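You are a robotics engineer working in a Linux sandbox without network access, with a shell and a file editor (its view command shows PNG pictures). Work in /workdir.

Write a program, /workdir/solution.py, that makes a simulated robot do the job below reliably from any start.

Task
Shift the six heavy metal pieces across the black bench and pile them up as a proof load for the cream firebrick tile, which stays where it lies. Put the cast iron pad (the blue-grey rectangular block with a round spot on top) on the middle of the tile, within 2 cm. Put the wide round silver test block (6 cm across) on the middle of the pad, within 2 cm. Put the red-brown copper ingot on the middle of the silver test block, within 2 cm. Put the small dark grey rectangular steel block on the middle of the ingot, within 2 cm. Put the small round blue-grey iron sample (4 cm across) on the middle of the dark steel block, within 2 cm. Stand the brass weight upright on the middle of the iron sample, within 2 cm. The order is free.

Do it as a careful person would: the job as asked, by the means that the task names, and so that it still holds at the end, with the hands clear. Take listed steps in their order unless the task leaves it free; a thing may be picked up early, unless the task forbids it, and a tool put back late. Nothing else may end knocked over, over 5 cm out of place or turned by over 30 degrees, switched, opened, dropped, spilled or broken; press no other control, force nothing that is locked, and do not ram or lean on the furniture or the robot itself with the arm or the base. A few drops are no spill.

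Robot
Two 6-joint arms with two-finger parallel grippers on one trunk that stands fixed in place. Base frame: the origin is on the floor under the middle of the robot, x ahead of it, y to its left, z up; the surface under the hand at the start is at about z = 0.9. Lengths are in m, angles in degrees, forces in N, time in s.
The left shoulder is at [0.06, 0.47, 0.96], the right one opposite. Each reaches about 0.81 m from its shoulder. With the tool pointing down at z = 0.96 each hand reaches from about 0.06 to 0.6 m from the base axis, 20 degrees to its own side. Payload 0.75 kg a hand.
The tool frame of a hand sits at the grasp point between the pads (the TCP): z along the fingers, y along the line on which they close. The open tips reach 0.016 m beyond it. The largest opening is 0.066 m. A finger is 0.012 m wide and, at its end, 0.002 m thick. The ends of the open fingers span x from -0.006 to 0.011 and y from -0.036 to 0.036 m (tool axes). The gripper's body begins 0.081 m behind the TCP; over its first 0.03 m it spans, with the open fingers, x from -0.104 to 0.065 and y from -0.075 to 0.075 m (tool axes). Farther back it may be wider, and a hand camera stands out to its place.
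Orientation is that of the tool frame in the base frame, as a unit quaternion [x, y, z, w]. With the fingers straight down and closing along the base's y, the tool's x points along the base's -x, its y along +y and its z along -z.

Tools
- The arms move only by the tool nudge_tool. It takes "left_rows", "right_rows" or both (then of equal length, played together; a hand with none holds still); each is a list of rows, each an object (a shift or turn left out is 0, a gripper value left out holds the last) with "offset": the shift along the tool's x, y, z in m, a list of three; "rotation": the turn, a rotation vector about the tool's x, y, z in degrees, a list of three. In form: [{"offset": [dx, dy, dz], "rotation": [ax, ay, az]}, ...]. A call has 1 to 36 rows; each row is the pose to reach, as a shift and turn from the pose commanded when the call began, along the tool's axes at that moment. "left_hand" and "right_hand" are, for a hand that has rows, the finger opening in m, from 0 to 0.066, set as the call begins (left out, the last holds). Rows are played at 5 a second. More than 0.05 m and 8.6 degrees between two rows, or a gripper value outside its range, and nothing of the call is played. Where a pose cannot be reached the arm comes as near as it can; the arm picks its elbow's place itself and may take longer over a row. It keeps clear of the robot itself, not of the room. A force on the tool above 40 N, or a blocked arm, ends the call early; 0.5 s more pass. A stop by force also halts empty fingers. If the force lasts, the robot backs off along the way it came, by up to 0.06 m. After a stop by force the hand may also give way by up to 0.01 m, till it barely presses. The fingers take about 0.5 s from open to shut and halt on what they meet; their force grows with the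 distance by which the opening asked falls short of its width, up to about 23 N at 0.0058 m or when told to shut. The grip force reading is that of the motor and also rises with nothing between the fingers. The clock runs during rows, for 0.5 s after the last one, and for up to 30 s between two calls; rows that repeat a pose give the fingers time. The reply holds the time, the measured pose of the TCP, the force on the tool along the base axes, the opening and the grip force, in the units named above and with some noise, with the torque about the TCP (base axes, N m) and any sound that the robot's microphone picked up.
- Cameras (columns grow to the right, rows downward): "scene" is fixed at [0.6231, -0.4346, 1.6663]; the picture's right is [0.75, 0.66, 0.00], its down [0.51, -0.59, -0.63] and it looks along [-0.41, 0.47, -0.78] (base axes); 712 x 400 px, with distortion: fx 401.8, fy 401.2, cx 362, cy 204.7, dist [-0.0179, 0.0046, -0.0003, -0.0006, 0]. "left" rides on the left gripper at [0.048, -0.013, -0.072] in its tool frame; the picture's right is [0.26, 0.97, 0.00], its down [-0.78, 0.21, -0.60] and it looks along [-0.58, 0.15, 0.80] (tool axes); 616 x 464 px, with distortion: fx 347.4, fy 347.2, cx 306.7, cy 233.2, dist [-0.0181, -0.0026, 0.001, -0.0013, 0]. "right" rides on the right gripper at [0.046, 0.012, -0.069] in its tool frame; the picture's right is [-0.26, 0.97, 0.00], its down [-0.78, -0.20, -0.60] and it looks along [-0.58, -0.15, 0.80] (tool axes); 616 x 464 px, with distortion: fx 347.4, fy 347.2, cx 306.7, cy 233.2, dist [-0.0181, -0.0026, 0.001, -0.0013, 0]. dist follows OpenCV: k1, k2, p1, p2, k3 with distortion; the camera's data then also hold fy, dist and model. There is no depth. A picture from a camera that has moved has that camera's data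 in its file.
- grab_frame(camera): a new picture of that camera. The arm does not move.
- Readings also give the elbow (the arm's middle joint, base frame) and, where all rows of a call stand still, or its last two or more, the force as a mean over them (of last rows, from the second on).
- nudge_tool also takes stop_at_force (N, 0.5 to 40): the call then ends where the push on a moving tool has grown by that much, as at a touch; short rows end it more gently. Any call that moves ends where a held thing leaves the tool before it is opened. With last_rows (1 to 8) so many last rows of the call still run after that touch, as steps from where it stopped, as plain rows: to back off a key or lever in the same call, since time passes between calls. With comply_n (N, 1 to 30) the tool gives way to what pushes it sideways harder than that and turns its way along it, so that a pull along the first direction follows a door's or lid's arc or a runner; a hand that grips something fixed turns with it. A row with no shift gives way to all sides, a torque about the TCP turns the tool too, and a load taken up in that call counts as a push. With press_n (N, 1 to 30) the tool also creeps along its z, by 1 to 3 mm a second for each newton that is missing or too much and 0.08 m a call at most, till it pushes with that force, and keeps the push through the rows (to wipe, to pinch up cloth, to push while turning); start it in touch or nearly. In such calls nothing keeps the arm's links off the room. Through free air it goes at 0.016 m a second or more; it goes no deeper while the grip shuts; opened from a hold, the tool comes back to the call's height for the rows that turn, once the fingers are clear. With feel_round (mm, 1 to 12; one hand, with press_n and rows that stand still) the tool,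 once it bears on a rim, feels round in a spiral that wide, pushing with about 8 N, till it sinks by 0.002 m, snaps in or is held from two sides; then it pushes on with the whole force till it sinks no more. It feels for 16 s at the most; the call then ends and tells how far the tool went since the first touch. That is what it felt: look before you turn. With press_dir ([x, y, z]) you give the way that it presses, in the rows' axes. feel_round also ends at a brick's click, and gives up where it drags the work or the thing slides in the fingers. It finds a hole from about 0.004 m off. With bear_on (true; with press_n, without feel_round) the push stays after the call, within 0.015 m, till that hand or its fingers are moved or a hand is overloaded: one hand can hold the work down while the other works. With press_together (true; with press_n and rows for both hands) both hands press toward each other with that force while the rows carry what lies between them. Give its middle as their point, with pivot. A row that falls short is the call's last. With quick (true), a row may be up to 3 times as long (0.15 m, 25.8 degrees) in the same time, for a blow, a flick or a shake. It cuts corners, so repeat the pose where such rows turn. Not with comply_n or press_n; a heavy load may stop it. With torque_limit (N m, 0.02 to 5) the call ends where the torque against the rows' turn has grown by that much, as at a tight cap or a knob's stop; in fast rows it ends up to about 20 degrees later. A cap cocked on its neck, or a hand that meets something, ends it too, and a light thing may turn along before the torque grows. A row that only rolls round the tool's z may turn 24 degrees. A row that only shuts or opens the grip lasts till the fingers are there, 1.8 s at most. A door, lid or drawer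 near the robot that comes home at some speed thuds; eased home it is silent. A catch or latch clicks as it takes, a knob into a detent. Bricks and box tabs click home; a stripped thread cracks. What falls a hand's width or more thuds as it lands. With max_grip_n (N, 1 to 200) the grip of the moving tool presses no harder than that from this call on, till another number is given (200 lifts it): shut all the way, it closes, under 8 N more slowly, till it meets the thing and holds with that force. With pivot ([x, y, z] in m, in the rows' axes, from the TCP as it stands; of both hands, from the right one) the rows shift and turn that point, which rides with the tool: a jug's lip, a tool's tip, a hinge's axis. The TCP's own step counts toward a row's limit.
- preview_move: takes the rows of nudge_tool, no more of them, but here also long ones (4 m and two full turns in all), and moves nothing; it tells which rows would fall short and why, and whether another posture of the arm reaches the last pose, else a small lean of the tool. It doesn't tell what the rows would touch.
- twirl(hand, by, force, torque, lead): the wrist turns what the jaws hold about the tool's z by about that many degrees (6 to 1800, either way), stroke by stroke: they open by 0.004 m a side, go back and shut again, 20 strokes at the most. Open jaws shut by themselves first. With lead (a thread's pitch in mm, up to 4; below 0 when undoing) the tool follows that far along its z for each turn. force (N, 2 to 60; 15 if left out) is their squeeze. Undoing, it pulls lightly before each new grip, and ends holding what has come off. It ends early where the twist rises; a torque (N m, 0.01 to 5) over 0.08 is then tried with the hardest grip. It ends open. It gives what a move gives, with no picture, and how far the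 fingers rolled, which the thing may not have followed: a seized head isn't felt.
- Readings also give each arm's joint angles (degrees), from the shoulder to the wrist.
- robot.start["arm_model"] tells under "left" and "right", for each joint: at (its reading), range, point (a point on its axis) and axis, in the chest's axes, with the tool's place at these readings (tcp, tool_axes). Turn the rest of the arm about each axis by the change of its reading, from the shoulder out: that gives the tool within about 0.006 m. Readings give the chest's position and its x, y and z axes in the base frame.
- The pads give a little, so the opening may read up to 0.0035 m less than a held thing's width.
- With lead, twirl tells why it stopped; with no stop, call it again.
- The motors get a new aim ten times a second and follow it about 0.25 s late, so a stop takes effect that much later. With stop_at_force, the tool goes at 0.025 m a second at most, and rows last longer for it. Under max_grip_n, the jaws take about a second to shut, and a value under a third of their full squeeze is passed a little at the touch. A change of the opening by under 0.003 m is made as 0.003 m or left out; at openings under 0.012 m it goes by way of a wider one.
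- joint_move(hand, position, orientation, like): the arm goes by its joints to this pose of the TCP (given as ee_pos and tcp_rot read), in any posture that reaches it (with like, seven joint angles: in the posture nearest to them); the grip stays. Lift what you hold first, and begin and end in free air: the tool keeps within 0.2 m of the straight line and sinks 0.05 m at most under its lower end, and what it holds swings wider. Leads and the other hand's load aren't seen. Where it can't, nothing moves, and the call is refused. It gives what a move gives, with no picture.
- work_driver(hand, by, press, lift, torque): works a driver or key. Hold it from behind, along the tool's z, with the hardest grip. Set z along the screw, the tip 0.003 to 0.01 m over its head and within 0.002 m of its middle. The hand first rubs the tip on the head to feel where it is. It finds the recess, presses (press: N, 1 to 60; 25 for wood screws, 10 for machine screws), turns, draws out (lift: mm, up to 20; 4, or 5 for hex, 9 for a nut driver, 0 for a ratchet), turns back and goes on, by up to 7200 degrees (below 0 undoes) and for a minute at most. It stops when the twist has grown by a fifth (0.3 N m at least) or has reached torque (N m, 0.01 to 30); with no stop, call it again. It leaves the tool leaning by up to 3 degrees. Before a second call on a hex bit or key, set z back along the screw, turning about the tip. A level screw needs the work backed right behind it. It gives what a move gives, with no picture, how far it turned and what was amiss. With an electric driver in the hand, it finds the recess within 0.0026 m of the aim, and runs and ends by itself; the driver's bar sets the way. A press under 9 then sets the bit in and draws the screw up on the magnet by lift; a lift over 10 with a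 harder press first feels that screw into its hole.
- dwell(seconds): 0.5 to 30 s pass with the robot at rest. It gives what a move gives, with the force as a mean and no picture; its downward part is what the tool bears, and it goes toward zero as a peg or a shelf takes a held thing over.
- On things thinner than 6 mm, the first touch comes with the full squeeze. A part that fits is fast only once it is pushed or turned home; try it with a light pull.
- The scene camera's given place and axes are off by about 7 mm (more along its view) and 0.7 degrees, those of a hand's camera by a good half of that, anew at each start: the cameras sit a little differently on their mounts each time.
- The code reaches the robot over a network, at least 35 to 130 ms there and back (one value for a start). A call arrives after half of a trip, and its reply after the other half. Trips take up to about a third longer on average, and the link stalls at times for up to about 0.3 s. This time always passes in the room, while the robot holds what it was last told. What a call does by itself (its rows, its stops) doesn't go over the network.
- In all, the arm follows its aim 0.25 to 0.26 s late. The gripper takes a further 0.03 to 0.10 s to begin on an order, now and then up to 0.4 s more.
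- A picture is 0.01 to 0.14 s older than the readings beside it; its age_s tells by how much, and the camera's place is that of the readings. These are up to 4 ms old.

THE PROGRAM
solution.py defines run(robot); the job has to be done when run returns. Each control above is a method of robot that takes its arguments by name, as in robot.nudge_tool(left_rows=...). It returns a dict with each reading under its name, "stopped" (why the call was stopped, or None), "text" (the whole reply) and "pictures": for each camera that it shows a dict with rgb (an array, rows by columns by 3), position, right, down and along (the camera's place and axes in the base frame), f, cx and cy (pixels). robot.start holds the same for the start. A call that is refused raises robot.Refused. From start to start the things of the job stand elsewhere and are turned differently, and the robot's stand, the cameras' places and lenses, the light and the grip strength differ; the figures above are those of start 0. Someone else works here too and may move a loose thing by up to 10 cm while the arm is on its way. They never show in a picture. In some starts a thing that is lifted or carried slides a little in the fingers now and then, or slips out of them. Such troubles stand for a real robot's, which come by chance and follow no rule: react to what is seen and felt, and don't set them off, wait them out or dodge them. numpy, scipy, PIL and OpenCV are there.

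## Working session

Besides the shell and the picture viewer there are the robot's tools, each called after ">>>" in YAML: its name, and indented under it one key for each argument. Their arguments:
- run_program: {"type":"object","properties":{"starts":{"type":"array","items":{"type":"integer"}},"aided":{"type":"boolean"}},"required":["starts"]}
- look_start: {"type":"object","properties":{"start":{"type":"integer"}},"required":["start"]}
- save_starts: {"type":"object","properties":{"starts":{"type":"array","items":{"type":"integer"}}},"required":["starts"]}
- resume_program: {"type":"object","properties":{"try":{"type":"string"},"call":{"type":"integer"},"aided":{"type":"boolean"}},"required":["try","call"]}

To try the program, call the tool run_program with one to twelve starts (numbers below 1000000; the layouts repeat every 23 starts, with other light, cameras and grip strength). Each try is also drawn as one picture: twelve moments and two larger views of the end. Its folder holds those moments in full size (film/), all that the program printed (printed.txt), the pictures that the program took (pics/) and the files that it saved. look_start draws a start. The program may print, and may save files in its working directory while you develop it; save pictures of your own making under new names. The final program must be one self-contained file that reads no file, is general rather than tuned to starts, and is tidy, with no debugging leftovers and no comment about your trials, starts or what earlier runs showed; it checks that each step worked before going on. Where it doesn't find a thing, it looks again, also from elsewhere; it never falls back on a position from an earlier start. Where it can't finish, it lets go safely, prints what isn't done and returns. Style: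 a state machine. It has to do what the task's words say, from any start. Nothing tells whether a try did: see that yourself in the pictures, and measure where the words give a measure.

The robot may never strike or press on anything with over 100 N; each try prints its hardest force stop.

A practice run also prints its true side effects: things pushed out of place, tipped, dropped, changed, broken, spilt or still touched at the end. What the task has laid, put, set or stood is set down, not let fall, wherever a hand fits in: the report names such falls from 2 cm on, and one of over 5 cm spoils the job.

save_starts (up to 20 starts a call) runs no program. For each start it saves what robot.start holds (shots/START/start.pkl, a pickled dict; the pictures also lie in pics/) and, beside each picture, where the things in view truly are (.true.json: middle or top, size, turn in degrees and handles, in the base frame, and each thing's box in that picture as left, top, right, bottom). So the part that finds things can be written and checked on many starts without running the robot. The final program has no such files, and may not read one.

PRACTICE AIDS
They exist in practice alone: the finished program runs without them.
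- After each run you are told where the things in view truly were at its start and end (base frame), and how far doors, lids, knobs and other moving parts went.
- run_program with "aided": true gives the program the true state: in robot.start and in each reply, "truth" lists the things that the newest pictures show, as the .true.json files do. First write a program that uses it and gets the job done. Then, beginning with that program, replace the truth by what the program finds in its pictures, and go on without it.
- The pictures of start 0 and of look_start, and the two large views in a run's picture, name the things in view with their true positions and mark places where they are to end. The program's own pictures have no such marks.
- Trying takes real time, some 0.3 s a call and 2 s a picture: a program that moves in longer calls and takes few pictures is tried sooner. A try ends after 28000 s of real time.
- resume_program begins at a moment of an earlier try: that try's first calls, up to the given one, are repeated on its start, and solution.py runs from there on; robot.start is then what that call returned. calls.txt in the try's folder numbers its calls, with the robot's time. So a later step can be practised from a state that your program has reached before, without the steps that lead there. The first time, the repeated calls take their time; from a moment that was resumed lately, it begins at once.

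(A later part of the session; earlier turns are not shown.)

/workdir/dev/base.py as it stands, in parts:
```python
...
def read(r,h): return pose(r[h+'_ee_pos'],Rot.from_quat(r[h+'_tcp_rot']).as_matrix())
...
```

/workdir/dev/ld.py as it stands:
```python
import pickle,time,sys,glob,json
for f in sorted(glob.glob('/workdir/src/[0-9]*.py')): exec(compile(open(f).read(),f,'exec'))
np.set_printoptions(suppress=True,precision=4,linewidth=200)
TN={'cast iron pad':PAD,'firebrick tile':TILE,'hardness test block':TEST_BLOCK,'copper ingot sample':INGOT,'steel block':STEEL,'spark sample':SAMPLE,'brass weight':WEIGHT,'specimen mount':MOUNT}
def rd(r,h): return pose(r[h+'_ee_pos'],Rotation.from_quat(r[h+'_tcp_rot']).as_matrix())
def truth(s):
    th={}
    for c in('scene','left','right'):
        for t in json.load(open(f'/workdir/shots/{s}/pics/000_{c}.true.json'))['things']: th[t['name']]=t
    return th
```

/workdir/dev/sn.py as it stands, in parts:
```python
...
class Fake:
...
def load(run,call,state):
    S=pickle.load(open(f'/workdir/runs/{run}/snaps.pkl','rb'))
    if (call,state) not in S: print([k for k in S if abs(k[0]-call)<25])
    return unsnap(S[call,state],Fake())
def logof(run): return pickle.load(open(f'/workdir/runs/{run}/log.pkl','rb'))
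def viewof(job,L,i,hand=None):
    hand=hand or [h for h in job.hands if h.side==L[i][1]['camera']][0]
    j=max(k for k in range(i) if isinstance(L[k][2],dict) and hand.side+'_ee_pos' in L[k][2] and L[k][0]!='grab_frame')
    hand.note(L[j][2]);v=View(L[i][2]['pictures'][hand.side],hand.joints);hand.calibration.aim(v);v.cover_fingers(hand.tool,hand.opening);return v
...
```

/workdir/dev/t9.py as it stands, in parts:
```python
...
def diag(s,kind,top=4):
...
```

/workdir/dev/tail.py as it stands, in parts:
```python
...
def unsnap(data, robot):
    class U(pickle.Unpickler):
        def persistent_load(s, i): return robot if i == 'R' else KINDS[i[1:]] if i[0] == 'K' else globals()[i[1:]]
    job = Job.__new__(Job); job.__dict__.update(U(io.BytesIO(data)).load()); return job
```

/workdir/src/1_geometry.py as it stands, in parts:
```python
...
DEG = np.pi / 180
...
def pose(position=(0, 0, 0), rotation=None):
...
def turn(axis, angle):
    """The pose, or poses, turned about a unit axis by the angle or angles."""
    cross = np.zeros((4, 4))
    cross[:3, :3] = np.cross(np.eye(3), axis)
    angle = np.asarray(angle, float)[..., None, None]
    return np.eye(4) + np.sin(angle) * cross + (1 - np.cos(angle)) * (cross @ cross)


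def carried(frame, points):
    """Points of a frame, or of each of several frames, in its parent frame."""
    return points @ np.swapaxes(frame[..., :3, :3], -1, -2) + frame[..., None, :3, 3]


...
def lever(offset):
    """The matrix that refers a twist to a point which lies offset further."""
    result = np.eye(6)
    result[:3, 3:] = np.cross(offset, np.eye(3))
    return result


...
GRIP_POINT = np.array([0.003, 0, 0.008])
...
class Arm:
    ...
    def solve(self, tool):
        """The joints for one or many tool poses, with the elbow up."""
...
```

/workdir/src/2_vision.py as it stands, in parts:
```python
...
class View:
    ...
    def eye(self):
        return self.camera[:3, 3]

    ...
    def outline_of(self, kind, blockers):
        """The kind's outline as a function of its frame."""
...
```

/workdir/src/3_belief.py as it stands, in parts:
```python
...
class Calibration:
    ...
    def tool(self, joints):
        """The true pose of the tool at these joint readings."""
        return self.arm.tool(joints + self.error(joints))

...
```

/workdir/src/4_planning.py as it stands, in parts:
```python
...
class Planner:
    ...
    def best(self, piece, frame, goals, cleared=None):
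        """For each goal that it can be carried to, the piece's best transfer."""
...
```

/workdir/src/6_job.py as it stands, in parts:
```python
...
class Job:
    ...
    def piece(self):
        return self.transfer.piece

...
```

```bash
cd /workdir && cat src/6_job.py; cat dev/tail.py
```

```text
# ------------------------------------------------------------------ the job

class State(Enum):
    SURVEY = auto()
    CHOOSE = auto()
    SEARCH = auto()
    APPROACH = auto()
    GRIP = auto()
    DRAG = auto()
    LIFT = auto()
    PUT_BACK = auto()
    CARRY = auto()
    PUT_ASIDE = auto()
    SET_DOWN = auto()
    RELEASE = auto()
    RECOVER = auto()
    INSPECT = auto()
    GIVE_UP = auto()
    FINISH = auto()
    DONE = auto()


class Job:
    """The state machine. Each state is a method that returns the next state."""
    # Views from in front of the bench: the tool's y, its yaw and its tilt.
    TOURS = {"right": ((-0.28, 5, -28), (-0.25, 45, -35), (-0.20, 45, -8), (-0.15, 30, -26), (-0.10, 45, -8),
                       (-0.05, 15, -26)),
             "left": ((0.15, -45, -8), (0.05, -45, -8), (0.0, -30, -26), (0.10, -15, -26), (0.25, -45, -17))}
    CLEAR_X, CLEAR_Z = 0.195, 1.16
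    CENTRED, ACCEPTED = 0.009, 0.016
    MOST_STEPS, STEPS_TO_QUIT = 260, 25

    def __init__(self, robot):
        self.robot = robot
        self.world = World()
        self.hands = [Hand(robot, side, self.world) for side in ("right", "left")]
        self.planner = Planner(self.world, self.hands)
        self.hand = self.hands[0]
        self.previous = self.transfer = self.sought = self.held = None
        self.placings = Counter()
        self.surveys = self.unconfirmed = self.dead_ends = 0
        self.inspected = self.quitting = False

    def run(self, state=State.SURVEY):
        for step in range(self.MOST_STEPS + self.STEPS_TO_QUIT):
            if state is State.DONE:
                break
            if step == self.MOST_STEPS:
                state = self.setback("The job takes too many tries.", State.GIVE_UP)
            try:
                following = getattr(self, state.name.lower())()
            except Halted as reason:
                following = self.setback(f"A move has ended early: {reason}", State.RECOVER)
            self.previous, state = state, following
        self.report()

    @staticmethod
    def setback(message, state):
        print(message)
        return state

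    # ---- what the states share

    @property
    def piece(self):
        return self.transfer.piece

    def pile(self):
        """The tile and the pieces that are in their places on it."""
        things = [self.world.things[kind] for kind in PILE]
        count = 1
        for lower, upper in zip(things, things[1:]):
            tolerance = self.ACCEPTED if self.placings[upper] > 1 or self.world.lying_on(upper) else self.CENTRED
            if not (lower.known and upper.known and abs(upper.level - lower.top) < 0.001
                    and np.linalg.norm(upper.place - lower.place) < tolerance):
                break
            count += 1
        return things[:count]

    def look(self):
        """Take a picture; measure the held piece and all else that it shows."""
        hand = self.hand
        view = hand.photograph()
        if self.held is None:
            return self.world.study(hand.calibration, view)
        grip = fit_held(view, hand.tool, self.piece.kind, self.held)
        if grip is not None:
            self.held = grip
        frame = hand.tool @ np.linalg.inv(self.held)
        solids = [placed(part.solid(-0.002), frame) for part in self.piece.kind.parts]
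        sights = self.world.study(hand.calibration, view, solids, self.piece)
        return {**sights, self.piece.kind: Sight.MISSING if grip is None else Sight.SEEN}

    def travel(self, target, opening=FULL_OPENING):
        """Take the hand there on a free path; tells whether there was one."""
        hand = self.hand
        space = Space(self.world, hand.arm)
        if self.held is None:
            path, pace = space.route(hand.tool, target, opening), BRISK
        else:
            load = load_of(self.piece.kind, self.held)
            path, pace, opening = space.route(hand.tool, target, hand.opening, load), LOADED, None
        if path is not None:
            hand.move(path, pace, opening)
        return path is not None

    def rest_pose(self, hand):
        return pose((self.CLEAR_X + 0.05, 1.06 * hand.arm.shoulder[1], self.CLEAR_Z)) @ pointing_down(0, 0)

    def park(self):
        if not (self.hand.parked or self.travel(self.rest_pose(self.hand))):
            raise Halted("there is no free way to the hand's rest")
        self.hand.parked = True

    def change_to(self, hand):
        if hand is not self.hand:
            self.park()
            self.hand = hand

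    def look_at(self, point, used):
        """Look at a point from a place not yet used. Gives the sights, or None if there is no such place."""
        for hand in sorted(self.hands, key=lambda hand: hand is not self.hand):
            mount = hand.calibration.mount()
            for tool in viewpoints(Space(self.world, hand.arm), mount, point, hand.tool, used)[:3]:
                self.change_to(hand)
                if self.travel(tool):
                    used.append((tool @ mount)[:3, 3])
                    return self.look()
        return None

    def holding(self):
        """Whether the fingers stand as far apart as the piece is wide."""
        width = grip_width(self.piece.kind, self.transfer.pick.grip)
        return -0.006 < finger_gap(self.hand.opening) - width < 0.004

    # ---- the states

    def survey(self):
        """Picture the bench from in front of it with one hand after the other."""
        views = {hand: [] for hand in self.hands}
        for hand in self.hands:
            views[hand].append(hand.photograph())
            y = np.clip(hand.tool[1, 3], *(hand.arm.shoulder[1] + [-0.3, 0.3]))
            hand.jump(pose((self.CLEAR_X, y, self.CLEAR_Z)) @ pointing_down(0, 0))
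        for hand, other in (self.hands[::-1], self.hands):
            other.move([self.rest_pose(other)], BRISK, FULL_OPENING)
            other.parked = True
            for y, yaw, tilt in self.TOURS[hand.side]:
                turned = pointing_down((yaw + 8 * self.surveys) * DEG, (tilt + 4 * self.surveys) * DEG)
                hand.move([pose((self.CLEAR_X, y - 0.03 * self.surveys, self.CLEAR_Z)) @ turned], BRISK, FULL_OPENING)
                views[hand].append(hand.photograph())
        self.hand = self.hands[0]
        self.surveys += 1
        ready = all([hand.calibration.find_mount(views[hand]) for hand in self.hands])
        for hand in self.hands:
            ready &= self.world.survey(hand.calibration, views[hand])
        if ready and self.world.microscope_known:
            return State.CHOOSE
        return self.setback("The survey has not shown enough.", State.SURVEY if self.surveys < 3 else State.GIVE_UP)

    def choose(self):
        """Decide on the next transfer, once all that it depends on has been seen."""
        if self.quitting:
            return State.FINISH
        pile = self.pile()
        rest = [self.world.things[kind] for kind in PILE[len(pile):]]
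        for thing in (pile[-1], *rest):
            if not thing.known or thing.doubts > 0 and thing in (pile[-1], *rest[:1]):
                self.sought = thing
                return State.SEARCH
        if not rest:
            return State.FINISH if self.inspected else State.INSPECT
        in_the_way = [thing for thing in self.world.lying_on(pile[-1]) + self.world.lying_on(rest[0])
                      if thing is not rest[0]]
        if in_the_way:
            piece = max(in_the_way, key=lambda thing: thing.level)
            transfers = self.planner.best(piece, piece.frame, self.planner.spots(piece))
            self.transfer = min(transfers, key=lambda transfer: transfer.cost, default=None)
        else:
            piece = rest[0]
            self.transfer = self.planner.next_transfer(piece, Goal(pile[-1]))
        if self.transfer is not None:
            return State.APPROACH
        self.dead_ends += 1
        self.sought = piece
        return self.setback(f"There is no way to move the {piece.kind.name}.",
                            State.SEARCH if self.dead_ends < 4 else State.GIVE_UP)

    def search(self):
        """Look for a thing where it was last, and then all over the bench."""
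        thing, used = self.sought, []
        spots = self.world.open_spots()
        if thing.known:
            spots.sort(key=lambda spot: np.linalg.norm(spot[:2] - thing.place))
            for _ in range(3):
                sights = self.look_at(np.r_[thing.place, thing.top], used)
                if sights and sights[thing.kind] is Sight.SEEN:
                    return State.CHOOSE
            thing.known = False
        for spot in 2 * spots:
            self.look_at(spot, used)
            if thing.known:
                return State.CHOOSE
        return self.setback(f"The {thing.kind.name} is nowhere to be seen.", State.GIVE_UP)

    def approach(self):
        """Bring the open fingers round the piece, with a look at each stage."""
        hand, piece, pick = self.transfer.hand, self.piece, self.transfer.pick
        planned = self.transfer.start
        self.change_to(hand)
        if not self.travel(shifted(planned @ pick.grip, pick.hover), pick.opening):
            self.planner.note_failure(self.transfer)
            return self.setback(f"There is no free way to the {piece.kind.name}.", State.CHOOSE)
        tips = carried(pick.grip, np.array([[0.004, 0, 0.016]]))[0, 2]
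        near = min(0.6, (piece.kind.body.top - tips + 0.008) / pick.hover[2])
        trouble = self.check_piece(planned, True)
        for share in (near, 0):
            if trouble is None:
                target = shifted(piece.frame @ pick.grip, share * pick.hover)
                hand.move([target], GENTLE, free=share > 0)
                if share == 0 and hand.miss(target) @ unit(pick.hover) < -0.005:
                    self.planner.note_failure(self.transfer)
                    trouble = f"The fingers have not got round the {piece.kind.name}."
                    break
                trouble = self.check_piece(planned, False)
            if trouble is None:
                hand.settle(shifted(piece.frame @ pick.grip, share * pick.hover), 0.0015 if share else 0.0025)
        if trouble is None:
            return State.GRIP
        hand.move([shifted(planned @ pick.grip, pick.hover)], GENTLE)
        return self.setback(trouble, State.CHOOSE)

    def check_piece(self, planned, must_show):
        """Look at the piece, and tell what speaks against going on, if anything."""
        piece, pick = self.piece, self.transfer.pick
        sight = self.look()[piece.kind]
        if (gap_between(planned, piece.frame) > [0.012, 10 * DEG]).any():
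            return f"The {piece.kind.name} lies elsewhere than planned."
        if (sight is Sight.MISSING or must_show and sight is not Sight.SEEN) and self.unconfirmed < 2:
            self.unconfirmed += 1
            piece.doubts += 1
            if self.unconfirmed > 1:
                self.planner.note_failure(self.transfer)
            return f"The {piece.kind.name} does not show where it is expected."
        space = Space(self.world, self.hand.arm, piece)
        stroke = sweep((piece.frame @ pick.grip)[None], pick.hover)
        if (space.arm_gaps(stroke, pick.opening) < space.needed - 0.0025).any():
            return f"There is no room for the fingers at the {piece.kind.name}."
        return None

    def grip(self):
        hand, pick = self.hand, self.transfer.pick
        grip = np.linalg.inv(self.piece.frame) @ hand.tool
        hand.set_opening(0.0)
        if not self.holding():
            hand.set_opening(pick.opening)
            hand.move([shifted(hand.tool, pick.hover)], GENTLE)
            self.planner.note_failure(self.transfer)
            self.piece.doubts += 1
            return self.setback(f"The fingers have not closed on the {self.piece.kind.name}.", State.CHOOSE)
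        across = pick.grip[:3, 1]
        point = carried(grip, GRIP_POINT[None])[0]
        self.held = shifted(grip, -(point @ across) * across)
        self.transfer = replace(self.transfer, start=self.piece.frame)
        self.piece.known, self.unconfirmed = False, 0
        return State.DRAG if self.transfer.dragged else State.LIFT

    def drag(self):
        self.hand.move([shifted(self.hand.tool, self.transfer.pick.stroke)], SLIDING, free=False)
        return State.RELEASE

    def lift(self):
        hand, name = self.hand, self.piece.kind.name
        hand.calibration.load = self.piece.kind.mass
        target = shifted(hand.tool, self.transfer.pick.stroke)
        hand.move([target], GENTLE)
        if not self.holding():
            return self.setback(f"The {name} has not come up.", State.RECOVER)
        if hand.miss(target)[2] > ABOVE / 2:
            return self.setback(f"The arm has not raised the {name}.", State.PUT_BACK)
        self.look()
        return State.CARRY

    def put_back(self):
        """The piece has not come away: leave it where it lay, to plan anew."""
        hand, transfer = self.hand, self.transfer
        self.planner.note_failure(transfer)
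        if not transfer.dragged:
            burden = hand.arm.burden(hand.joints, self.piece.kind.mass)
            hand.arm.strength = np.clip(burden - 0.2, 10.6, hand.arm.strength)
            hand.move([transfer.start @ self.held], GENTLE, free=False)
        self.transfer = replace(transfer, goal=Goal(spot=transfer.start[:2, 3], level=transfer.start[2, 3]),
                                setting=Setting(heading(transfer.start), transfer.pick.opening, transfer.pick.hover))
        return State.RELEASE

    def target(self, height=0.0):
        """The tool's pose with the held piece this high over its goal."""
        return shifted(self.transfer.end @ self.held, height * Z)

    def bring_over(self, goal):
        """Carry the piece till it hangs over the goal; tells whether there was a way."""
        hand = self.hand
        setting = best_setting(Space(self.world, hand.arm), self.piece.kind, self.held, goal, hand.tool)
        if setting is None:
            return False
        self.transfer = replace(self.transfer, goal=goal, setting=setting)
        return self.travel(self.target(ABOVE))

    def carry(self):
        if not self.quitting and self.bring_over(self.transfer.goal):
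            return State.SET_DOWN
        self.planner.note_failure(self.transfer)
        return self.setback(f"The {self.piece.kind.name} can't be taken to its goal.", State.PUT_ASIDE)

    def put_aside(self):
        """Take the held piece to a free place on the bench instead."""
        below = (self.hand.tool @ np.linalg.inv(self.held))[:2, 3]
        goals = sorted(self.planner.spots(self.piece), key=lambda goal: np.linalg.norm(goal.spot - below))
        if any(self.bring_over(goal) for goal in (*goals, Goal(spot=self.piece.place))):
            return State.SET_DOWN
        self.hand.lower_to_touch(self.hand.tool[2, 3] - BENCH)
        setting = Setting(0, release_opening(self.piece.kind, self.held), HOVER * Z)
        self.transfer = replace(self.transfer, goal=Goal(spot=below), setting=setting)
        return State.RELEASE

    def set_down(self):
        """Bring the piece down in stages, and last by feel."""
        hand, name, support = self.hand, self.piece.kind.name, self.transfer.goal.support
        for height in (0.012, 0.004):
            if not self.holding():
                return self.setback(f"The {name} has left the fingers.", State.RECOVER)
            planned = self.target()
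            sights = self.look()
            if support and sights[support.kind] is Sight.MISSING and support.doubts > 1:
                hand.move([shifted(planned, ABOVE * Z)], GENTLE)
                return self.setback(f"The {support.kind.name} does not show under the {name}.", State.PUT_ASIDE)
            if (gap_between(planned, self.target()) > [0.015, 12 * DEG]).any():
                hand.move([shifted(planned, ABOVE * Z)], GENTLE)
                return self.setback(f"The {name} hangs otherwise than planned.", State.CARRY)
            hand.move([self.target(height)], GENTLE)
            hand.settle(self.target(height), 0.0015)
        if not hand.lower_to_touch(0.016):
            hand.move([self.target(ABOVE)], GENTLE)
            if support:
                support.doubts += 1
            return self.setback(f"Nothing bears the {name} where it should.", State.PUT_ASIDE)
        return State.RELEASE

    def let_go(self, level, deviation):
        """Note that the piece is no longer held, and about where it lies."""
        self.piece.put(self.hand.tool @ np.linalg.inv(self.held), level, deviation)
        self.piece.doubts = 1
        self.held, self.hand.calibration.load, self.inspected = None, 0.0, False

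    def release(self):
        hand, transfer = self.hand, self.transfer
        self.let_go(transfer.end[2, 3], 0.003)
        self.placings[self.piece] += transfer.goal.support is not None
        hand.set_opening(transfer.setting.opening)
        hand.move([shifted(hand.tool, transfer.setting.retreat)], GENTLE)
        self.look()
        return State.CHOOSE

    def recover(self):
        """After a stop: find out whether the piece is still held, and back away from what is near."""
        hand = self.hand
        if self.held is not None and not self.holding():
            print(f"The {self.piece.kind.name} has slipped out.")
            self.let_go(BENCH, 0.01)
        hand.anchor()
        if self.held is not None and self.previous in (State.DRAG, State.LIFT):
            return State.PUT_BACK
        space = Space(self.world, hand.arm)
        load = None if self.held is None else load_of(self.piece.kind, self.held)
        near = (space.all_gaps(hand.tool[None], hand.opening, load) < space.passing).any()
        if near and self.previous is not State.RECOVER:
            ways = ABOVE * np.array([-hand.tool[:3, 2], Z])
            costs = space.stroke_costs(sweep(np.array([hand.tool] * 2), ways), hand.opening, load)
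            hand.move([shifted(hand.tool, ways[costs.argmin()])], GENTLE, free=False)
        if not (self.world.microscope_known or self.quitting):
            return State.SURVEY
        return State.CHOOSE if self.held is None else State.CARRY

    def inspect(self):
        """Look at the whole pile from the side before calling the job done."""
        top = self.pile()[-1]
        self.look_at(np.r_[top.place, top.level], [])
        self.inspected = True
        return State.CHOOSE

    def give_up(self):
        self.quitting = True
        return State.FINISH if self.held is None else State.PUT_ASIDE

    def finish(self):
        self.park()
        return State.DONE

    def report(self):
        missing = [kind.name for kind in PILE[len(self.pile()):]]
        print("Not on the pile: " + ", ".join(missing) + "." if missing else "The pile is complete.")


def run(robot):
    Job(robot).run()


# ---- development only
import pickle, time, traceback
np.set_printoptions(suppress=True, precision=1, linewidth=200)
class Rec:
    def __init__(s, r): s.r = r; s.start = r.start; s.Refused = r.Refused; s.log = [('start', {}, r.start)]
    def __getattr__(s, n):
        def f(**k):
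            if len(s.log) > 700: raise SystemError('call budget')
            try: out = getattr(s.r, n)(**k)
            except s.Refused as e: s.log.append((n, k, str(e))); raise
            s.log.append((n, k, out)); return out
        return f
TRACE = []; LAG = []; SNAPS = {}
def D(*a): TRACE.append(' '.join(map(str, a)))
def instrument():
    global fit_held
    def wrap(name):
        f = getattr(Job, name)
        def g(self):
            SNAPS.setdefault((len(self.robot.log) - 1, name), snap(self)); D('==', name, '#%d' % len(self.robot.log), 't=%.0f' % max([e[2].get('time_s', 0) for e in self.robot.log[-4:] if isinstance(e[2], dict)] + [0])); out = f(self)
            if name == 'choose' and out is State.APPROACH:
                t = self.transfer; T = t.piece.frame @ t.pick.grip
                D('  plan', t.piece.kind.name, t.hand.side, 'cost %.1f' % t.cost, 'yaw %.0f tilt %.0f' % (np.arctan2(-T[0, 1], T[1, 1]) / DEG, np.arcsin(-t.pick.grip[2, 0]) / DEG), 'imb %.1f open %.0f' % (imbalance(t.piece.kind, t.pick.grip), 1000 * t.pick.opening), 'stroke', 1000 * t.pick.stroke, 'to', t.goal.support.kind.name if t.goal.support else 1000 * t.goal.spot)
            if name in ('survey', 'inspect'): D('  world', *['%s %s' % (t.kind.name.split()[0], 1000 * np.r_[t.place, t.level]) for t in self.world.known()], 1000 * self.world.microscope)
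            return out
        setattr(Job, name, g)
    for s in State:
        if s is not State.DONE: wrap(s.name.lower())
    sb = Job.setback
    def setback(self, m, s): D('!!', m); return sb(m, s)
    Job.setback = setback
    lk = Job.look
    def look(self):
        rel = lambda: {t: carried(np.linalg.inv(self.hand.tool), t.frame[None, :3, 3])[0] for t in self.world.known()}
        a = rel(); g = self.held; s = lk(self); b = rel()
        o = ['%s:%s%s' % (k.name[:3] + k.name.split()[-1][:1], v.name[0], '%.1f' % (1000 * np.linalg.norm(b[t] - a[t])) if t in a and t in b and v is Sight.SEEN else '') for k, v in s.items() if v is not Sight.OUT_OF_VIEW for t in [self.world.things[k]]]
        D('  look#%d' % (len(self.robot.log) - 1), *o, '' if g is None else 'grip %s' % (twist_between(np.linalg.inv(g), np.linalg.inv(self.held)) * np.repeat([1000, 1 / DEG], 3)))
        return s
    Job.look = look
    mv = Hand.move
    def move(self, path, pace, opening=None, free=True):
        mv(self, path, pace, opening, free); D('  move', self.side[0], len(path), 'to', 1000 * path[-1][:3, 3], 'miss', 1000 * self.miss(path[-1]), 'ang %.1f' % (gap_between(self.tool, path[-1])[1] / DEG))
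    Hand.move = move
    pr = Hand.follow
    def play_rows(self, tools, idle, opening, free):
        before = self.joints; pr(self, tools, idle, opening, free)
        LAG.append((self.side, before, tools[-1], self.play, self.calibration.load, self.arm.solve(self.command), self.joints, free, self.arm.torques(self.joints, self.calibration.load)))
    Hand.follow = play_rows
    lo = Hand.lower_to_touch
    def lower(self, reach):
        a = self.tool; n = len(self.robot.log); out = lo(self, reach); D('  lowered', 1000 * (self.tool - a)[:3, 3], 'steps', len(self.robot.log) - n, out); return out
    Hand.lower_to_touch = lower
    so = Hand.set_opening
    def set_opening(self, o):
        a = self.tool; so(self, o); D('  opening %.1f -> %.1f' % (1000 * o, 1000 * self.opening), 'moved', 1000 * (self.tool - a)[:3, 3])
    Hand.set_opening = set_opening
def main(rec): Job(rec).run()
def run(robot):
    instrument(); rec = Rec(robot)
    try: main(rec)
    except Exception: D(traceback.format_exc()); print(traceback.format_exc()[-700:])
    finally:
        open('trace.txt', 'w').write('\n'.join(TRACE) + '\n'); pickle.dump(rec.log, open('log.pkl', 'wb')); pickle.dump(LAG, open('lag.pkl', 'wb')); pickle.dump(SNAPS, open('snaps.pkl', 'wb'))
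import io, base64, zlib
KINDS = {k.name: k for k in PILE + (MOUNT,)}
class Pk(pickle.Pickler):
    def persistent_id(s, o):
        if isinstance(o, Kind) and KINDS.get(o.name) is o: return 'K' + o.name
        if hasattr(o, 'Refused') and not isinstance(o, type): return 'R'
        if isinstance(o, type) and globals().get(o.__name__) is o: return 'C' + o.__name__
def snap(job):
    b = io.BytesIO(); Pk(b).dump(job.__dict__); return b.getvalue()
def unsnap(data, robot):
    class U(pickle.Unpickler):
        def persistent_load(s, i): return robot if i == 'R' else KINDS[i[1:]] if i[0] == 'K' else globals()[i[1:]]
    job = Job.__new__(Job); job.__dict__.update(U(io.BytesIO(data)).load()); return job
```

```bash
cd /workdir && cat dev/sn.py dev/xp.py dev/ed.py dev/sm.py dev/slips.py; grep -n -B12 -A14 "can't be taken" runs/019_start10/trace.txt | cut -c1-200
```

```text
# load a Job snapshot offline: job=load(run,call,state)
exec(open('/workdir/dev/ld.py').read());exec(open('/workdir/dev/tail.py').read())
import __main__
class Fake:
    class Refused(Exception): pass
def load(run,call,state):
    S=pickle.load(open(f'/workdir/runs/{run}/snaps.pkl','rb'))
    if (call,state) not in S: print([k for k in S if abs(k[0]-call)<25])
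    return unsnap(S[call,state],Fake())
def logof(run): return pickle.load(open(f'/workdir/runs/{run}/log.pkl','rb'))
def viewof(job,L,i,hand=None):
    hand=hand or [h for h in job.hands if h.side==L[i][1]['camera']][0]
    j=max(k for k in range(i) if isinstance(L[k][2],dict) and hand.side+'_ee_pos' in L[k][2] and L[k][0]!='grab_frame')
    hand.note(L[j][2]);v=View(L[i][2]['pictures'][hand.side],hand.joints);hand.calibration.aim(v);v.cover_fingers(hand.tool,hand.opening);return v
def draw(v,sets,scale=1.0):
    im=cv2.resize(np.clip(v.image[...,::-1],0,255).astype(np.uint8),None,fx=scale,fy=scale)
    for (k,fr),c in zip(sets,[(0,255,0),(0,0,255),(255,0,0),(0,255,255),(255,0,255)]*9):
        for p in v.pixels(v.outline_of(k,())(fr).points): cv2.circle(im,tuple((p*scale).round().astype(int).tolist()),1,c,-1)
    return im
# python dev/xp.py RUN CALL STATE [experiment.py]: build a solution.py that goes on from a snapshot
import sys,pickle,base64,zlib,glob
run,call,state=sys.argv[1:4]
snaps=pickle.load(open(f'/workdir/runs/{run}/snaps.pkl','rb'))
if (int(call),state) not in snaps: print([k for k in snaps if abs(k[0]-int(call))<25]);sys.exit()
code=''.join(open(f).read() for f in sorted(glob.glob('/workdir/src/[0-9]*.py')))+open('/workdir/dev/tail.py').read()
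code+='\nSNAP=%r\ndef main(rec):\n    job=unsnap(zlib.decompress(base64.b64decode(SNAP)),rec);experiment(job)\n'%base64.b64encode(zlib.compress(snaps[int(call),state]))
code+=open(sys.argv[4]).read() if len(sys.argv)>4 else 'def experiment(job): job.run(State.%s)\n'%state.upper()
open('/workdir/solution.py','w').write(code);print('built')
def sub(f,a,b,n=1):
    s=open(f).read()
    assert s.count(a)>=1 and (n==0 or s.count(a)==n),(f,s.count(a),a[:70])
    open(f,'w').write(s.replace(a,b))
def cut(f,a,b,new):
    s=open(f).read();i=s.index(a);j=s.index(b,i+1) if b else len(s)
    assert s.count(a)==1,(s.count(a),a)
    open(f,'w').write(s[:i]+new+s[j:])
G,V,B,P,M,J=['/workdir/src/'+n for n in('1_geometry.py','2_vision.py','3_belief.py','4_planning.py','5_motion.py','6_job.py')]
import sys,glob,re
for d in sys.argv[1:]:
  for f in sorted(glob.glob(f'/workdir/runs/{d}*/trace.txt')):
    T=open(f).read().split('\n');print(f.split('/')[-2],T[[i for i,l in enumerate(T) if l.startswith('==')][-1]])
    for i,l in enumerate(T):
        if l.startswith('==') : n=l.split()[2]
        if l.startswith('!!') or 'Error' in l: print('   ',n,l[:170])
        elif l.startswith('  plan') and (float(l.split('cost')[1].split()[0])>5 or l.endswith(']')): print('   ',n,l[:170])
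import sys,glob,pickle,re
for d in sys.argv[1:]:
  for f in sorted(glob.glob(f'/workdir/runs/{d}*/log.pkl')):
    L=pickle.load(open(f,'rb'));T=open(f.replace('log.pkl','trace.txt')).read().split('\n')
    for i,(n,k,o) in enumerate(L):
        if isinstance(o,dict) and o.get('stopped') and 'left the tool' in o['stopped']:
            s='right' if 'right_rows' in k else 'left'
            plan=[l for j,l in enumerate(T) if l.startswith('  plan') and int(re.search(r'#(\d+)',T[j+1]).group(1))<=i][-1]
            g=[j for j in range(i) if L[j][1].get(s+'_hand')==0.0][-1]
            print(f.split('/')[-2],i,plan[:70]);print('   grip',g,L[g][2]['time_s'],L[g][2][s+'_ee_pos'],L[g][2][s+'_grip_width'],L[g][2][s+'_grasp_force'],'rows',len(k[s+'_rows']))
            print('   slip',o['time_s'],o[s+'_ee_pos'],o[s+'_grip_width'],o[s+'_grasp_force'],o['stopped'][:30],[x for x in o if 'sound' in x or 'heard' in x], o['text'][-160:].replace('\n',' | '))
151-  move l 2 to [333.8 166.2 985.2] miss [ 0.9 -1.2  0.6] ang 0.5
152-  look#169 iros:S0.9 spem:S1.0 
153-  move l 1 to [350.3 166.1 939.7] miss [ 0.9 -0.2  1. ] ang 0.4
154-  look#171 iros:S0.4 spem:S0.4 
155-  move l 1 to [357.7 166.  919.4] miss [ 0.9 -0.6 -0.2] ang 0.1
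156-  look#173 iros:S0.3 
157-== grip #174 t=320
158-  opening 0.0 -> 40.4 moved [-0.2  0.1 -0.5]
159-== lift #175 t=322
160-  move l 1 to [356.6 166.9 949.2] miss [-0.5  0.1 -2.1] ang 0.1
161-  look#176 spem:S0.3 iros:S grip [ 3.1 -0.8 -2.5  0.3  7.2  0.2]
162-== carry #177 t=324
163:!! The iron sample can't be taken to its goal.
164-== put_aside #177 t=324
165-  lowered [ 0.  -0.3  0.9] steps 1 True
166-== release #178 t=326
167-  opening 58.1 -> 58.4 moved [ 0.7 -0.1  1.1]
168-  move l 1 to [ 357.6  166.3 1023.3] miss [-0.4 -0.  -1.7] ang 0.3
169-  look#180 iros:S1.2 spem:S0.6 
170-== choose #181 t=330
171-  plan iron sample left cost 0.6 yaw 165 tilt -20 imb 0.0 open 60 stroke [ 0.  0. 30.] to [374.9  57.1]
172-== approach #181 t=330
173-  move l 1 to [336.6 175.2 985.2] miss [-1.  -0.9  0.5] ang 0.4
174-  look#182 iros:S0.3 spem:S0.2 
175-  move l 1 to [352.5 170.8 939.7] miss [ 0.4 -0.6  0.5] ang 0.2
176-  look#184 iros:S0.2 
177-  move l 1 to [359.7 168.9 919.4] miss [1.4 0.1 1.2] ang 0.2
```

```bash
cd /workdir && python - <<'E'
import glob,re,numpy as np
for f in sorted(glob.glob('runs/01[5-9]*/trace.txt')):
    st=''
    for l in open(f):
        if l.startswith('=='): st=l.split()[1]
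        if l.startswith('  plan'): pl=l[7:22]
        if 'look#' in l and 'grip [' in l:
            g=np.array(l.split('grip [')[1].strip(' ]\n').split(),float)
            key=pl[:3]
            m=re.findall(r'(\w{4}):M',l)
            if np.abs(g[:3]).max()>2 or np.abs(g[3:]).max()>3 or m: print(f.split('/')[1],st,pl,l.strip()[:140])
E
python dev/slips.py 011 015 018 019 | cut -c1-220
```

```text
015_start12 set_down brass weight ri look#323 braw:M grip [0. 0. 0. 0. 0. 0.]
015_start12 set_down brass weight ri look#325 iros:S0.8 braw:M grip [0. 0. 0. 0. 0. 0.]
015_start8 set_down cast iron pad r look#68 casp:S grip [-0.2  0.   7.  -0.5 -0.9 -0.1]
015_start8 lift iron sample rig look#250 iros:S grip [ 2.9  0.2 -1.6 -0.3  7.1 -0.2]
015_start8 set_down iron sample rig look#255 firt:S0.3 silb:S0.2 iros:M grip [0. 0. 0. 0. 0. 0.]
018_start11 set_down silver test blo look#136 braw:S1.5 silb:S grip [ 1.9 -0.1  5.4  0.1 -0.1 -0. ]
018_start11 lift brass weight ri look#306 braw:M grip [0. 0. 0. 0. 0. 0.]
018_start12 set_down silver test blo look#116 firt:S0.2 silb:S grip [ 0.1  0.2 -0.1  0.5  3.8  0.3]
018_start12 lift brass weight ri look#232 braw:M grip [0. 0. 0. 0. 0. 0.]
018_start12 set_down brass weight ri look#235 firt:S1.3 copi:S1.2 braw:M grip [0. 0. 0. 0. 0. 0.]
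018_start12 set_down brass weight ri look#237 firt:S0.2 copi:S0.2 braw:M grip [0. 0. 0. 0. 0. 0.]
018_start14 set_down brass weight ri look#222 firt:S0.7 braw:M grip [0. 0. 0. 0. 0. 0.]
018_start20 set_down iron sample lef look#328 steb:S0.5 braw:S0.3 iros:S grip [ 0.4  0.1  2.6  0.4  5.3 -0.8]
018_start21 set_down brass weight ri look#347 copi:S1.4 steb:S1.4 braw:M grip [0. 0. 0. 0. 0. 0.]
018_start21 set_down brass weight ri look#349 steb:S0.3 braw:M grip [0. 0. 0. 0. 0. 0.]
018_start22 set_down brass weight ri look#276 firt:S0.9 braw:S grip [-1.1  2.1 -0.7 -1.5 -1.5 -2. ]
018_start22 set_down brass weight ri look#278 firt:S0.4 steb:S0.5 braw:M grip [0. 0. 0. 0. 0. 0.]
019_start10 lift iron sample lef look#176 spem:S0.3 iros:S grip [ 3.1 -0.8 -2.5  0.3  7.2  0.2]
019_start15 set_down brass weight ri look#228 firt:S0.2 braw:M grip [0. 0. 0. 0. 0. 0.]
019_start16 set_down cast iron pad r look#71 silb:S1.7 casp:S grip [ 1.6 -0.   4.1  0.1 -0.7  0.1]
019_start16 set_down copper ingot ri look#167 firt:S1.4 copi:S grip [-1.8  0.1  4.7  0.2  0.4 -0.3]
019_start16 set_down iron sample lef look#235 iros:S grip [ 0.8  0.1 -2.9 -0.2  1.1  0.1]
019_start16 lift iron sample lef look#256 iros:M grip [0. 0. 0. 0. 0. 0.]
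019_start16 set_down brass weight ri look#286 copi:S1.6 steb:S1.6 braw:M grip [0. 0. 0. 0. 0. 0.]
019_start16 set_down brass weight ri look#289 copi:S0.2 steb:S0.2 braw:M grip [0. 0. 0. 0. 0. 0.]
019_start18 lift brass weight ri look#286 firt:S0.4 casp:S0.4 braw:S grip [-2.3  0.3 -0.3 -0.8 -3.5 -0.5]
019_start19 set_down cast iron pad r look#67 casp:S grip [ 0.4 -0.3  4.6 -0.7  4.7  0.3]
019_start19 set_down cast iron pad r look#69 casp:S grip [-0.9  0.3  2.8 -0.1 -7.1 -0.3]
019_start19 set_down copper ingot ri look#125 steb:S0.1 iros:S0.2 spem:S0.1 copi:S grip [-0.9  0.1  2.4 -0.2 -4.1  0.3]
019_start19 lift brass weight ri look#233 braw:M grip [0. 0. 0. 0. 0. 0.]
019_start9 lift brass weight ri look#185 braw:S grip [ 2.7  0.3 -1.1 -0.2  1.9  0.2]
011_start3 133   plan iron sample right cost 2.3 yaw 75 tilt 40 imb 0.0 open 60 lift 
   grip 132 237.4 [0.2914, 0.1473, 0.926] 0.041 26.4 rows 6
   slip 239.4 [0.2908, 0.1493, 0.967] 0.0 20.4 stopped in row 5 (right hand): [] xes: [[1.0, 0.0, 0.0], [0.0, 1.0, 0.0], [0.0, 0.0, 1.0]] | stopped in row 5 (right hand): the held thing left the tool; the commanded pose 
011_start3 154   plan iron sample right cost 1.8 yaw 75 tilt 40 imb 0.0 open 60 lift 
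   grip 153 299.9 [0.2907, 0.1415, 0.9245] 0.0407 25.3 rows 6
   slip 302.3 [0.2896, 0.143, 0.9661] 0.0 20.0 stopped in row 6 (right hand): [] xes: [[1.0, 0.0, 0.0], [0.0, 1.0, 0.0], [0.0, 0.0, 1.0]] | stopped in row 6 (right hand): the held thing left the tool; the commanded pose 
011_start8 136   plan iron sample right cost 8.2 yaw -165 tilt -40 imb 0.0 open 60 li
   grip 132 236.9 [0.3501, 0.1008, 0.9142] 0.0402 32.8 rows 30
   slip 244.2 [0.3285, 0.0976, 0.957] 0.0 25.5 stopped in row 5 (right hand): [] xes: [[1.0, 0.0, 0.0], [0.0, 1.0, 0.0], [0.0, 0.0, 1.0]] | stopped in row 5 (right hand): the held thing left the tool; the commanded pose 
015_start3 102   plan silver test block right cost 2.5 yaw 75 tilt 20 imb 0.0 open 66
   grip 99 160.4 [0.3437, -0.0012, 0.9252] 0.0594 25.7 rows 15
   slip 166.1 [0.3396, -0.0469, 1.0131] 0.0 19.7 stopped in row 8 (right hand): [] xes: [[1.0, 0.0, 0.0], [0.0, 1.0, 0.0], [0.0, 0.0, 1.0]] | stopped in row 8 (right hand): the held thing left the tool; the commanded pos
015_start3 139   plan copper ingot right cost 0.2 yaw -90 tilt -10 imb 0.0 open 54 st
   grip 136 228.7 [0.4404, -0.1534, 0.9214] 0.0356 26.4 rows 10
   slip 234.0 [0.4232, -0.1534, 0.9787] 0.0 18.9 stopped in row 5 (right hand): [] xes: [[1.0, 0.0, 0.0], [0.0, 1.0, 0.0], [0.0, 0.0, 1.0]] | stopped in row 5 (right hand): the held thing left the tool; the commanded pos
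015_start3 208   plan steel block left cost 4.6 yaw -1 tilt 50 imb 0.0 open 54 stroke
   grip 207 391.2 [0.3338, 0.0479, 0.9212] 0.0356 25.8 rows 11
   slip 394.7 [0.3363, 0.0474, 0.9614] 0.0 20.2 stopped in row 11 (left hand): [] xes: [[1.0, 0.0, 0.0], [0.0, 1.0, 0.0], [0.0, 0.0, 1.0]] | stopped in row 11 (left hand): the held thing left the tool; the commanded pose
015_start8 88   plan silver test block right cost 1.5 yaw 60 tilt 10 imb 0.0 open 66
   grip 85 141.2 [0.2916, -0.0117, 0.9203] 0.0593 32.5 rows 13
   slip 147.6 [0.3021, -0.0982, 0.9972] 0.0 25.5 stopped in row 9 (right hand): [] xes: [[1.0, 0.0, 0.0], [0.0, 1.0, 0.0], [0.0, 0.0, 1.0]] | stopped in row 9 (right hand): the held thing left the tool; the commanded pos
015_start8 131   plan copper ingot right cost 1.6 yaw -88 tilt -30 imb 0.0 open 54 st
   grip 130 226.7 [0.5515, -0.2873, 0.9177] 0.0359 33.1 rows 12
   slip 230.0 [0.5522, -0.2864, 0.9579] 0.0 25.8 stopped in row 12 (right hand) [] es: [[1.0, 0.0, 0.0], [0.0, 1.0, 0.0], [0.0, 0.0, 1.0]] | stopped in row 12 (right hand): the held thing left the tool; the commanded pos
015_start8 233   plan iron sample right cost 2.8 yaw -150 tilt -30 imb 0.0 open 60 st
   grip 230 448.2 [0.3251, 0.07, 0.9164] 0.0402 33.9 rows 16
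   slip 454.4 [0.3106, -0.0196, 1.0174] 0.0 24.6 stopped in row 9 (right hand): [] xes: [[1.0, 0.0, 0.0], [0.0, 1.0, 0.0], [0.0, 0.0, 1.0]] | stopped in row 9 (right hand): the held thing left the tool; the commanded pos
019_start16 121   plan silver test block left cost 4.3 yaw 165 tilt -30 imb 0.0 open 6
   grip 118 208.0 [0.3234, 0.0746, 0.9201] 0.0589 32.8 rows 6
   slip 213.2 [0.3242, 0.0746, 1.0077] 0.0 22.8 stopped in row 6 (left hand):  [] axes: [[1.0, 0.0, 0.0], [0.0, 1.0, 0.0], [0.0, 0.0, 1.0]] | stopped in row 6 (left hand): the held thing left the tool; the commanded pose
019_start18 165   plan steel block left cost 1.1 yaw 179 tilt -20 imb 0.0 open 66 stro
   grip 164 286.0 [0.3108, 0.0632, 0.9164] 0.0495 32.4 rows 12
   slip 289.3 [0.3097, 0.064, 0.9525] 0.0 19.5 stopped in row 12 (left hand): [] xes: [[1.0, 0.0, 0.0], [0.0, 1.0, 0.0], [0.0, 0.0, 1.0]] | stopped in row 12 (left hand): the held thing left the tool; the commanded pose 
```

```bash
cd /workdir && cat > dev/hf.py <<'E'
exec(open('/workdir/dev/sn.py').read())
import glob,sys,re
def passes(view,tool,kind,grip):
    frame = tool @ np.linalg.inv(grip)
    point = carried(tool, GRIP_POINT[None])[0]
    axes = lever(frame[:3, 3] - point) @ np.kron(np.eye(2), tool[:3, :3])
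    outline = view.outline_of(kind, ());out=[]
    for doubt, slides, angles in ((1, [0], [0]), (3, [0, 0.005, 0.01], [0, -9, 9, -18, 18])):
        deviations = [0.002 * doubt, 0.001, 0.002 * doubt, 1.2 * DEG, 3 * doubt * DEG, 1.5 * DEG]
        expected = axes @ np.diag(deviations) ** 2 @ axes.T;best=None
        for slide, angle in product(slides, angles):
            start = pose(point - slide * Z) @ turn(tool[:3, 1], angle * DEG) @ pose(-point) @ frame
            fit = view.fit(outline, frame, expected, start, 12)
            if fit and fit.surprise < 30 and (best is None or fit.both > best.both): best = fit
        out.append(best and (best.top_match,best.contour_match,best.surprise,np.linalg.solve(axes,best.twist)*np.repeat([1000,1/DEG],3)))
    return out
R=[]
for f in sorted(glob.glob('/workdir/runs/01[89]*/snaps.pkl')):
    run=f.split('/')[-2];S=pickle.load(open(f,'rb'));L=logof(run)
    for (c,st) in S:
        if st not in('lift','set_down'): continue
        i=[k for k in range(c+1,min(c+8,len(L))) if L[k][0]=='grab_frame']
        if not i: continue
        job=unsnap(S[c,st],Fake())
        if job.held is None: continue
        v=viewof(job,L,i[0]);o=passes(v,job.hand.tool,job.piece.kind,job.held);R.append((run,i[0],st,job.piece.kind.name,o))
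pickle.dump(R,open('/tmp/hf.pkl','wb'))
for run,i,st,name,(a,b) in R:
    if a and max(a[:2])>0.8 and (a[0]+a[1])/2>0.7 and np.abs(a[3][[0,2,4]]).max()<3: continue
    f=lambda a:'none' if a is None else 'top %.2f con %.2f s %4.1f x %4.1f z %4.1f ry %4.1f'%(*a[:3],*a[3][[0,2,4]])
    print(run[4:],i,st[:4],name[:10].ljust(10),f(a),'|',f(b))
print(len(R))
E
export OMP_NUM_THREADS=1 OPENBLAS_NUM_THREADS=1; time python dev/hf.py
```

```text
start11 136 set_ silver tes top 0.51 con 0.45 s  4.7 x  2.2 z  1.8 ry -4.6 | top 0.98 con 0.93 s  0.9 x  2.0 z  5.4 ry -0.1
start11 249 lift iron sampl top 0.70 con 0.46 s  4.5 x  0.6 z -2.0 ry  5.2 | top 0.88 con 0.63 s  0.0 x -0.6 z -0.2 ry -1.1
start11 252 set_ iron sampl top 0.76 con 0.52 s  6.2 x  1.3 z -2.0 ry  6.3 | top 0.98 con 0.79 s  0.0 x -0.2 z  0.3 ry -1.5
start11 306 lift brass weig top 0.55 con 0.72 s  2.1 x -0.4 z  1.8 ry -0.9 | top 0.79 con 0.64 s  0.3 x  0.2 z  0.3 ry  1.1
start11 310 set_ brass weig top 0.61 con 0.77 s  2.2 x -0.8 z  2.0 ry -1.2 | top 0.91 con 0.70 s  0.7 x -0.1 z  0.4 ry  0.5
start12 232 lift brass weig top 0.68 con 0.61 s  1.2 x  0.3 z  0.2 ry  2.8 | top 0.76 con 0.73 s  0.2 x -0.8 z  1.8 ry -0.9
start12 235 set_ brass weig top 0.66 con 0.58 s  0.3 x -0.3 z -0.1 ry  0.9 | top 0.73 con 0.68 s  4.9 x -1.4 z  0.8 ry -2.9
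start14 142 lift copper ing top 0.74 con 0.74 s  0.4 x -0.4 z  0.3 ry -0.3 | top 0.91 con 0.91 s  0.6 x -0.3 z -0.2 ry  0.6
start14 219 set_ brass weig top 0.75 con 0.71 s  3.1 x -1.3 z  2.0 ry -1.1 | top 0.86 con 0.81 s  0.4 x -1.4 z  2.1 ry -1.1
start21 105 set_ silver tes top 0.95 con 0.95 s  1.1 x -0.3 z -0.6 ry  3.0 | top 0.99 con 0.99 s  0.4 x -0.4 z -0.8 ry  4.9
start21 173 lift steel bloc top 0.79 con 0.79 s  1.9 x -0.3 z  0.5 ry  1.6 | top 0.80 con 0.80 s  1.7 x -0.3 z  0.6 ry  2.0
start21 301 lift iron sampl top 0.77 con 0.56 s  6.1 x  1.0 z -2.2 ry -6.1 | top 0.98 con 0.70 s  0.0 x -0.1 z  0.3 ry -0.5
start21 307 set_ iron sampl top 0.78 con 0.54 s  6.7 x  1.4 z -2.5 ry -6.2 | top 0.95 con 0.75 s  0.1 x -0.3 z  0.5 ry  1.5
start21 344 lift brass weig top 0.73 con 0.67 s  0.5 x  0.5 z -0.4 ry  1.4 | top 0.88 con 0.72 s  0.2 x -0.4 z  0.6 ry -1.3
start21 347 set_ brass weig top 0.71 con 0.61 s  1.0 x  0.5 z -1.1 ry  2.1 | top 0.78 con 0.69 s  0.0 x -0.3 z -0.3 ry -1.3
start22 202 lift iron sampl top 0.63 con 0.45 s 11.6 x  1.8 z -3.0 ry  7.9 | top 0.96 con 0.80 s  0.0 x  0.3 z -0.2 ry  0.0
start22 204 set_ iron sampl top 0.49 con 0.39 s 10.3 x  2.0 z -2.8 ry  7.9 | top 0.89 con 0.73 s  0.0 x  0.0 z -0.0 ry  0.0
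start22 228 lift iron sampl top 0.83 con 0.56 s  8.4 x  1.1 z -3.6 ry -6.2 | top 0.91 con 0.64 s  0.0 x -0.1 z -0.7 ry -0.8
start22 244 set_ iron sampl top 0.77 con 0.54 s  7.8 x  1.3 z -2.7 ry -7.0 | top 0.96 con 0.74 s  0.0 x -0.1 z  0.4 ry  1.1
start22 271 lift brass weig top 0.51 con 0.72 s  2.9 x  1.1 z -0.6 ry  3.7 | top 0.81 con 0.70 s  0.2 x -1.4 z  1.5 ry -1.3
start22 276 set_ brass weig top 0.73 con 0.59 s  1.2 x  0.4 z -0.9 ry  2.0 | top 0.87 con 0.69 s  4.0 x -0.5 z -0.2 ry -1.5
start10 176 lift iron sampl top 0.84 con 0.59 s  9.2 x  1.5 z -2.9 ry  7.2 | top 0.97 con 0.78 s  0.0 x  0.0 z -0.4 ry  0.2
start10 189 lift iron sampl top 0.73 con 0.47 s 10.6 x  2.0 z -2.9 ry  8.2 | top 0.95 con 0.79 s  0.1 x -0.1 z -0.2 ry -0.1
start10 191 set_ iron sampl top 0.64 con 0.41 s 10.1 x  1.8 z -2.5 ry  8.3 | top 0.88 con 0.66 s  0.0 x  0.1 z -0.1 ry  0.6
start15 219 lift brass weig top 0.79 con 0.71 s  1.0 x -0.1 z  0.3 ry -0.9 | top 0.83 con 0.73 s  0.4 x -0.0 z  0.3 ry -0.8
start15 222 set_ brass weig top 0.69 con 0.62 s  0.1 x -0.1 z -0.1 ry -0.3 | top 0.81 con 0.75 s  0.0 x -0.1 z -0.1 ry -0.2
start16 71 set_ cast iron  top 0.71 con 0.96 s  4.9 x  1.7 z  4.1 ry -0.7 | top 0.71 con 0.96 s  0.6 x  1.7 z  4.1 ry -0.7
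start16 167 set_ copper ing top 0.96 con 0.96 s  6.5 x -1.8 z  4.7 ry  0.4 | top 0.96 con 0.96 s  0.8 x -1.8 z  4.7 ry  0.3
start16 256 lift iron sampl top 0.77 con 0.65 s  0.0 x -0.1 z  0.3 ry  0.3 | top 0.76 con 0.65 s  0.0 x -0.2 z  0.3 ry  0.3
start16 259 set_ iron sampl top 0.67 con 0.49 s  8.0 x  1.3 z -1.8 ry -7.5 | top 0.99 con 0.76 s  0.0 x -0.2 z  0.4 ry -0.0
start16 286 set_ brass weig top 0.79 con 0.69 s  0.3 x  0.2 z -0.9 ry  0.7 | top 0.77 con 0.70 s  0.1 x  0.2 z -1.0 ry  0.9
start17 238 set_ brass weig top 0.70 con 0.79 s  2.1 x -0.5 z  0.5 ry -2.0 | top 0.80 con 0.74 s  0.1 x -0.6 z  1.1 ry  0.1
start18 168 lift steel bloc top 0.14 con 0.14 s  3.5 x -0.8 z  3.1 ry  0.9 | top 0.30 con 0.19 s 10.5 x -4.9 z  7.6 ry 23.4
start18 179 set_ steel bloc top 0.79 con 0.76 s  0.8 x -0.3 z -0.3 ry  0.7 | top 0.86 con 0.86 s  2.0 x -0.3 z -0.7 ry -2.0
start18 257 lift iron sampl top 0.69 con 0.57 s 11.5 x  1.7 z -3.2 ry  8.4 | top 1.00 con 0.81 s  0.0 x -0.3 z  0.0 ry -0.4
start18 260 set_ iron sampl top 0.70 con 0.61 s 12.7 x  2.2 z -3.4 ry  8.5 | top 1.00 con 0.83 s  0.0 x -0.1 z  0.2 ry -0.6
start18 286 lift brass weig top 0.82 con 0.73 s  2.1 x -0.6 z  0.2 ry -3.5 | top 0.81 con 0.69 s  0.5 x -0.6 z  0.2 ry -3.6
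start19 67 set_ cast iron  top 0.66 con 0.83 s  8.7 x -0.5 z  4.7 ry  4.7 | top 0.88 con 0.89 s  2.3 x -0.1 z  7.5 ry -2.4
start19 184 lift iron sampl top 0.71 con 0.49 s  7.8 x  1.7 z -2.6 ry  6.9 | top 0.92 con 0.70 s  0.0 x  0.1 z -0.3 ry  0.1
start19 187 set_ iron sampl top 0.72 con 0.51 s  7.0 x  1.4 z -2.2 ry  6.6 | top 0.87 con 0.69 s  0.0 x  0.1 z -0.1 ry  0.8
start19 233 lift brass weig top 0.69 con 0.70 s  2.7 x -1.5 z  1.9 ry  0.9 | top 0.65 con 0.71 s  1.3 x -1.5 z  2.0 ry  1.0
195
real	0m31.085s
user	0m29.867s
sys	0m0.602s
```

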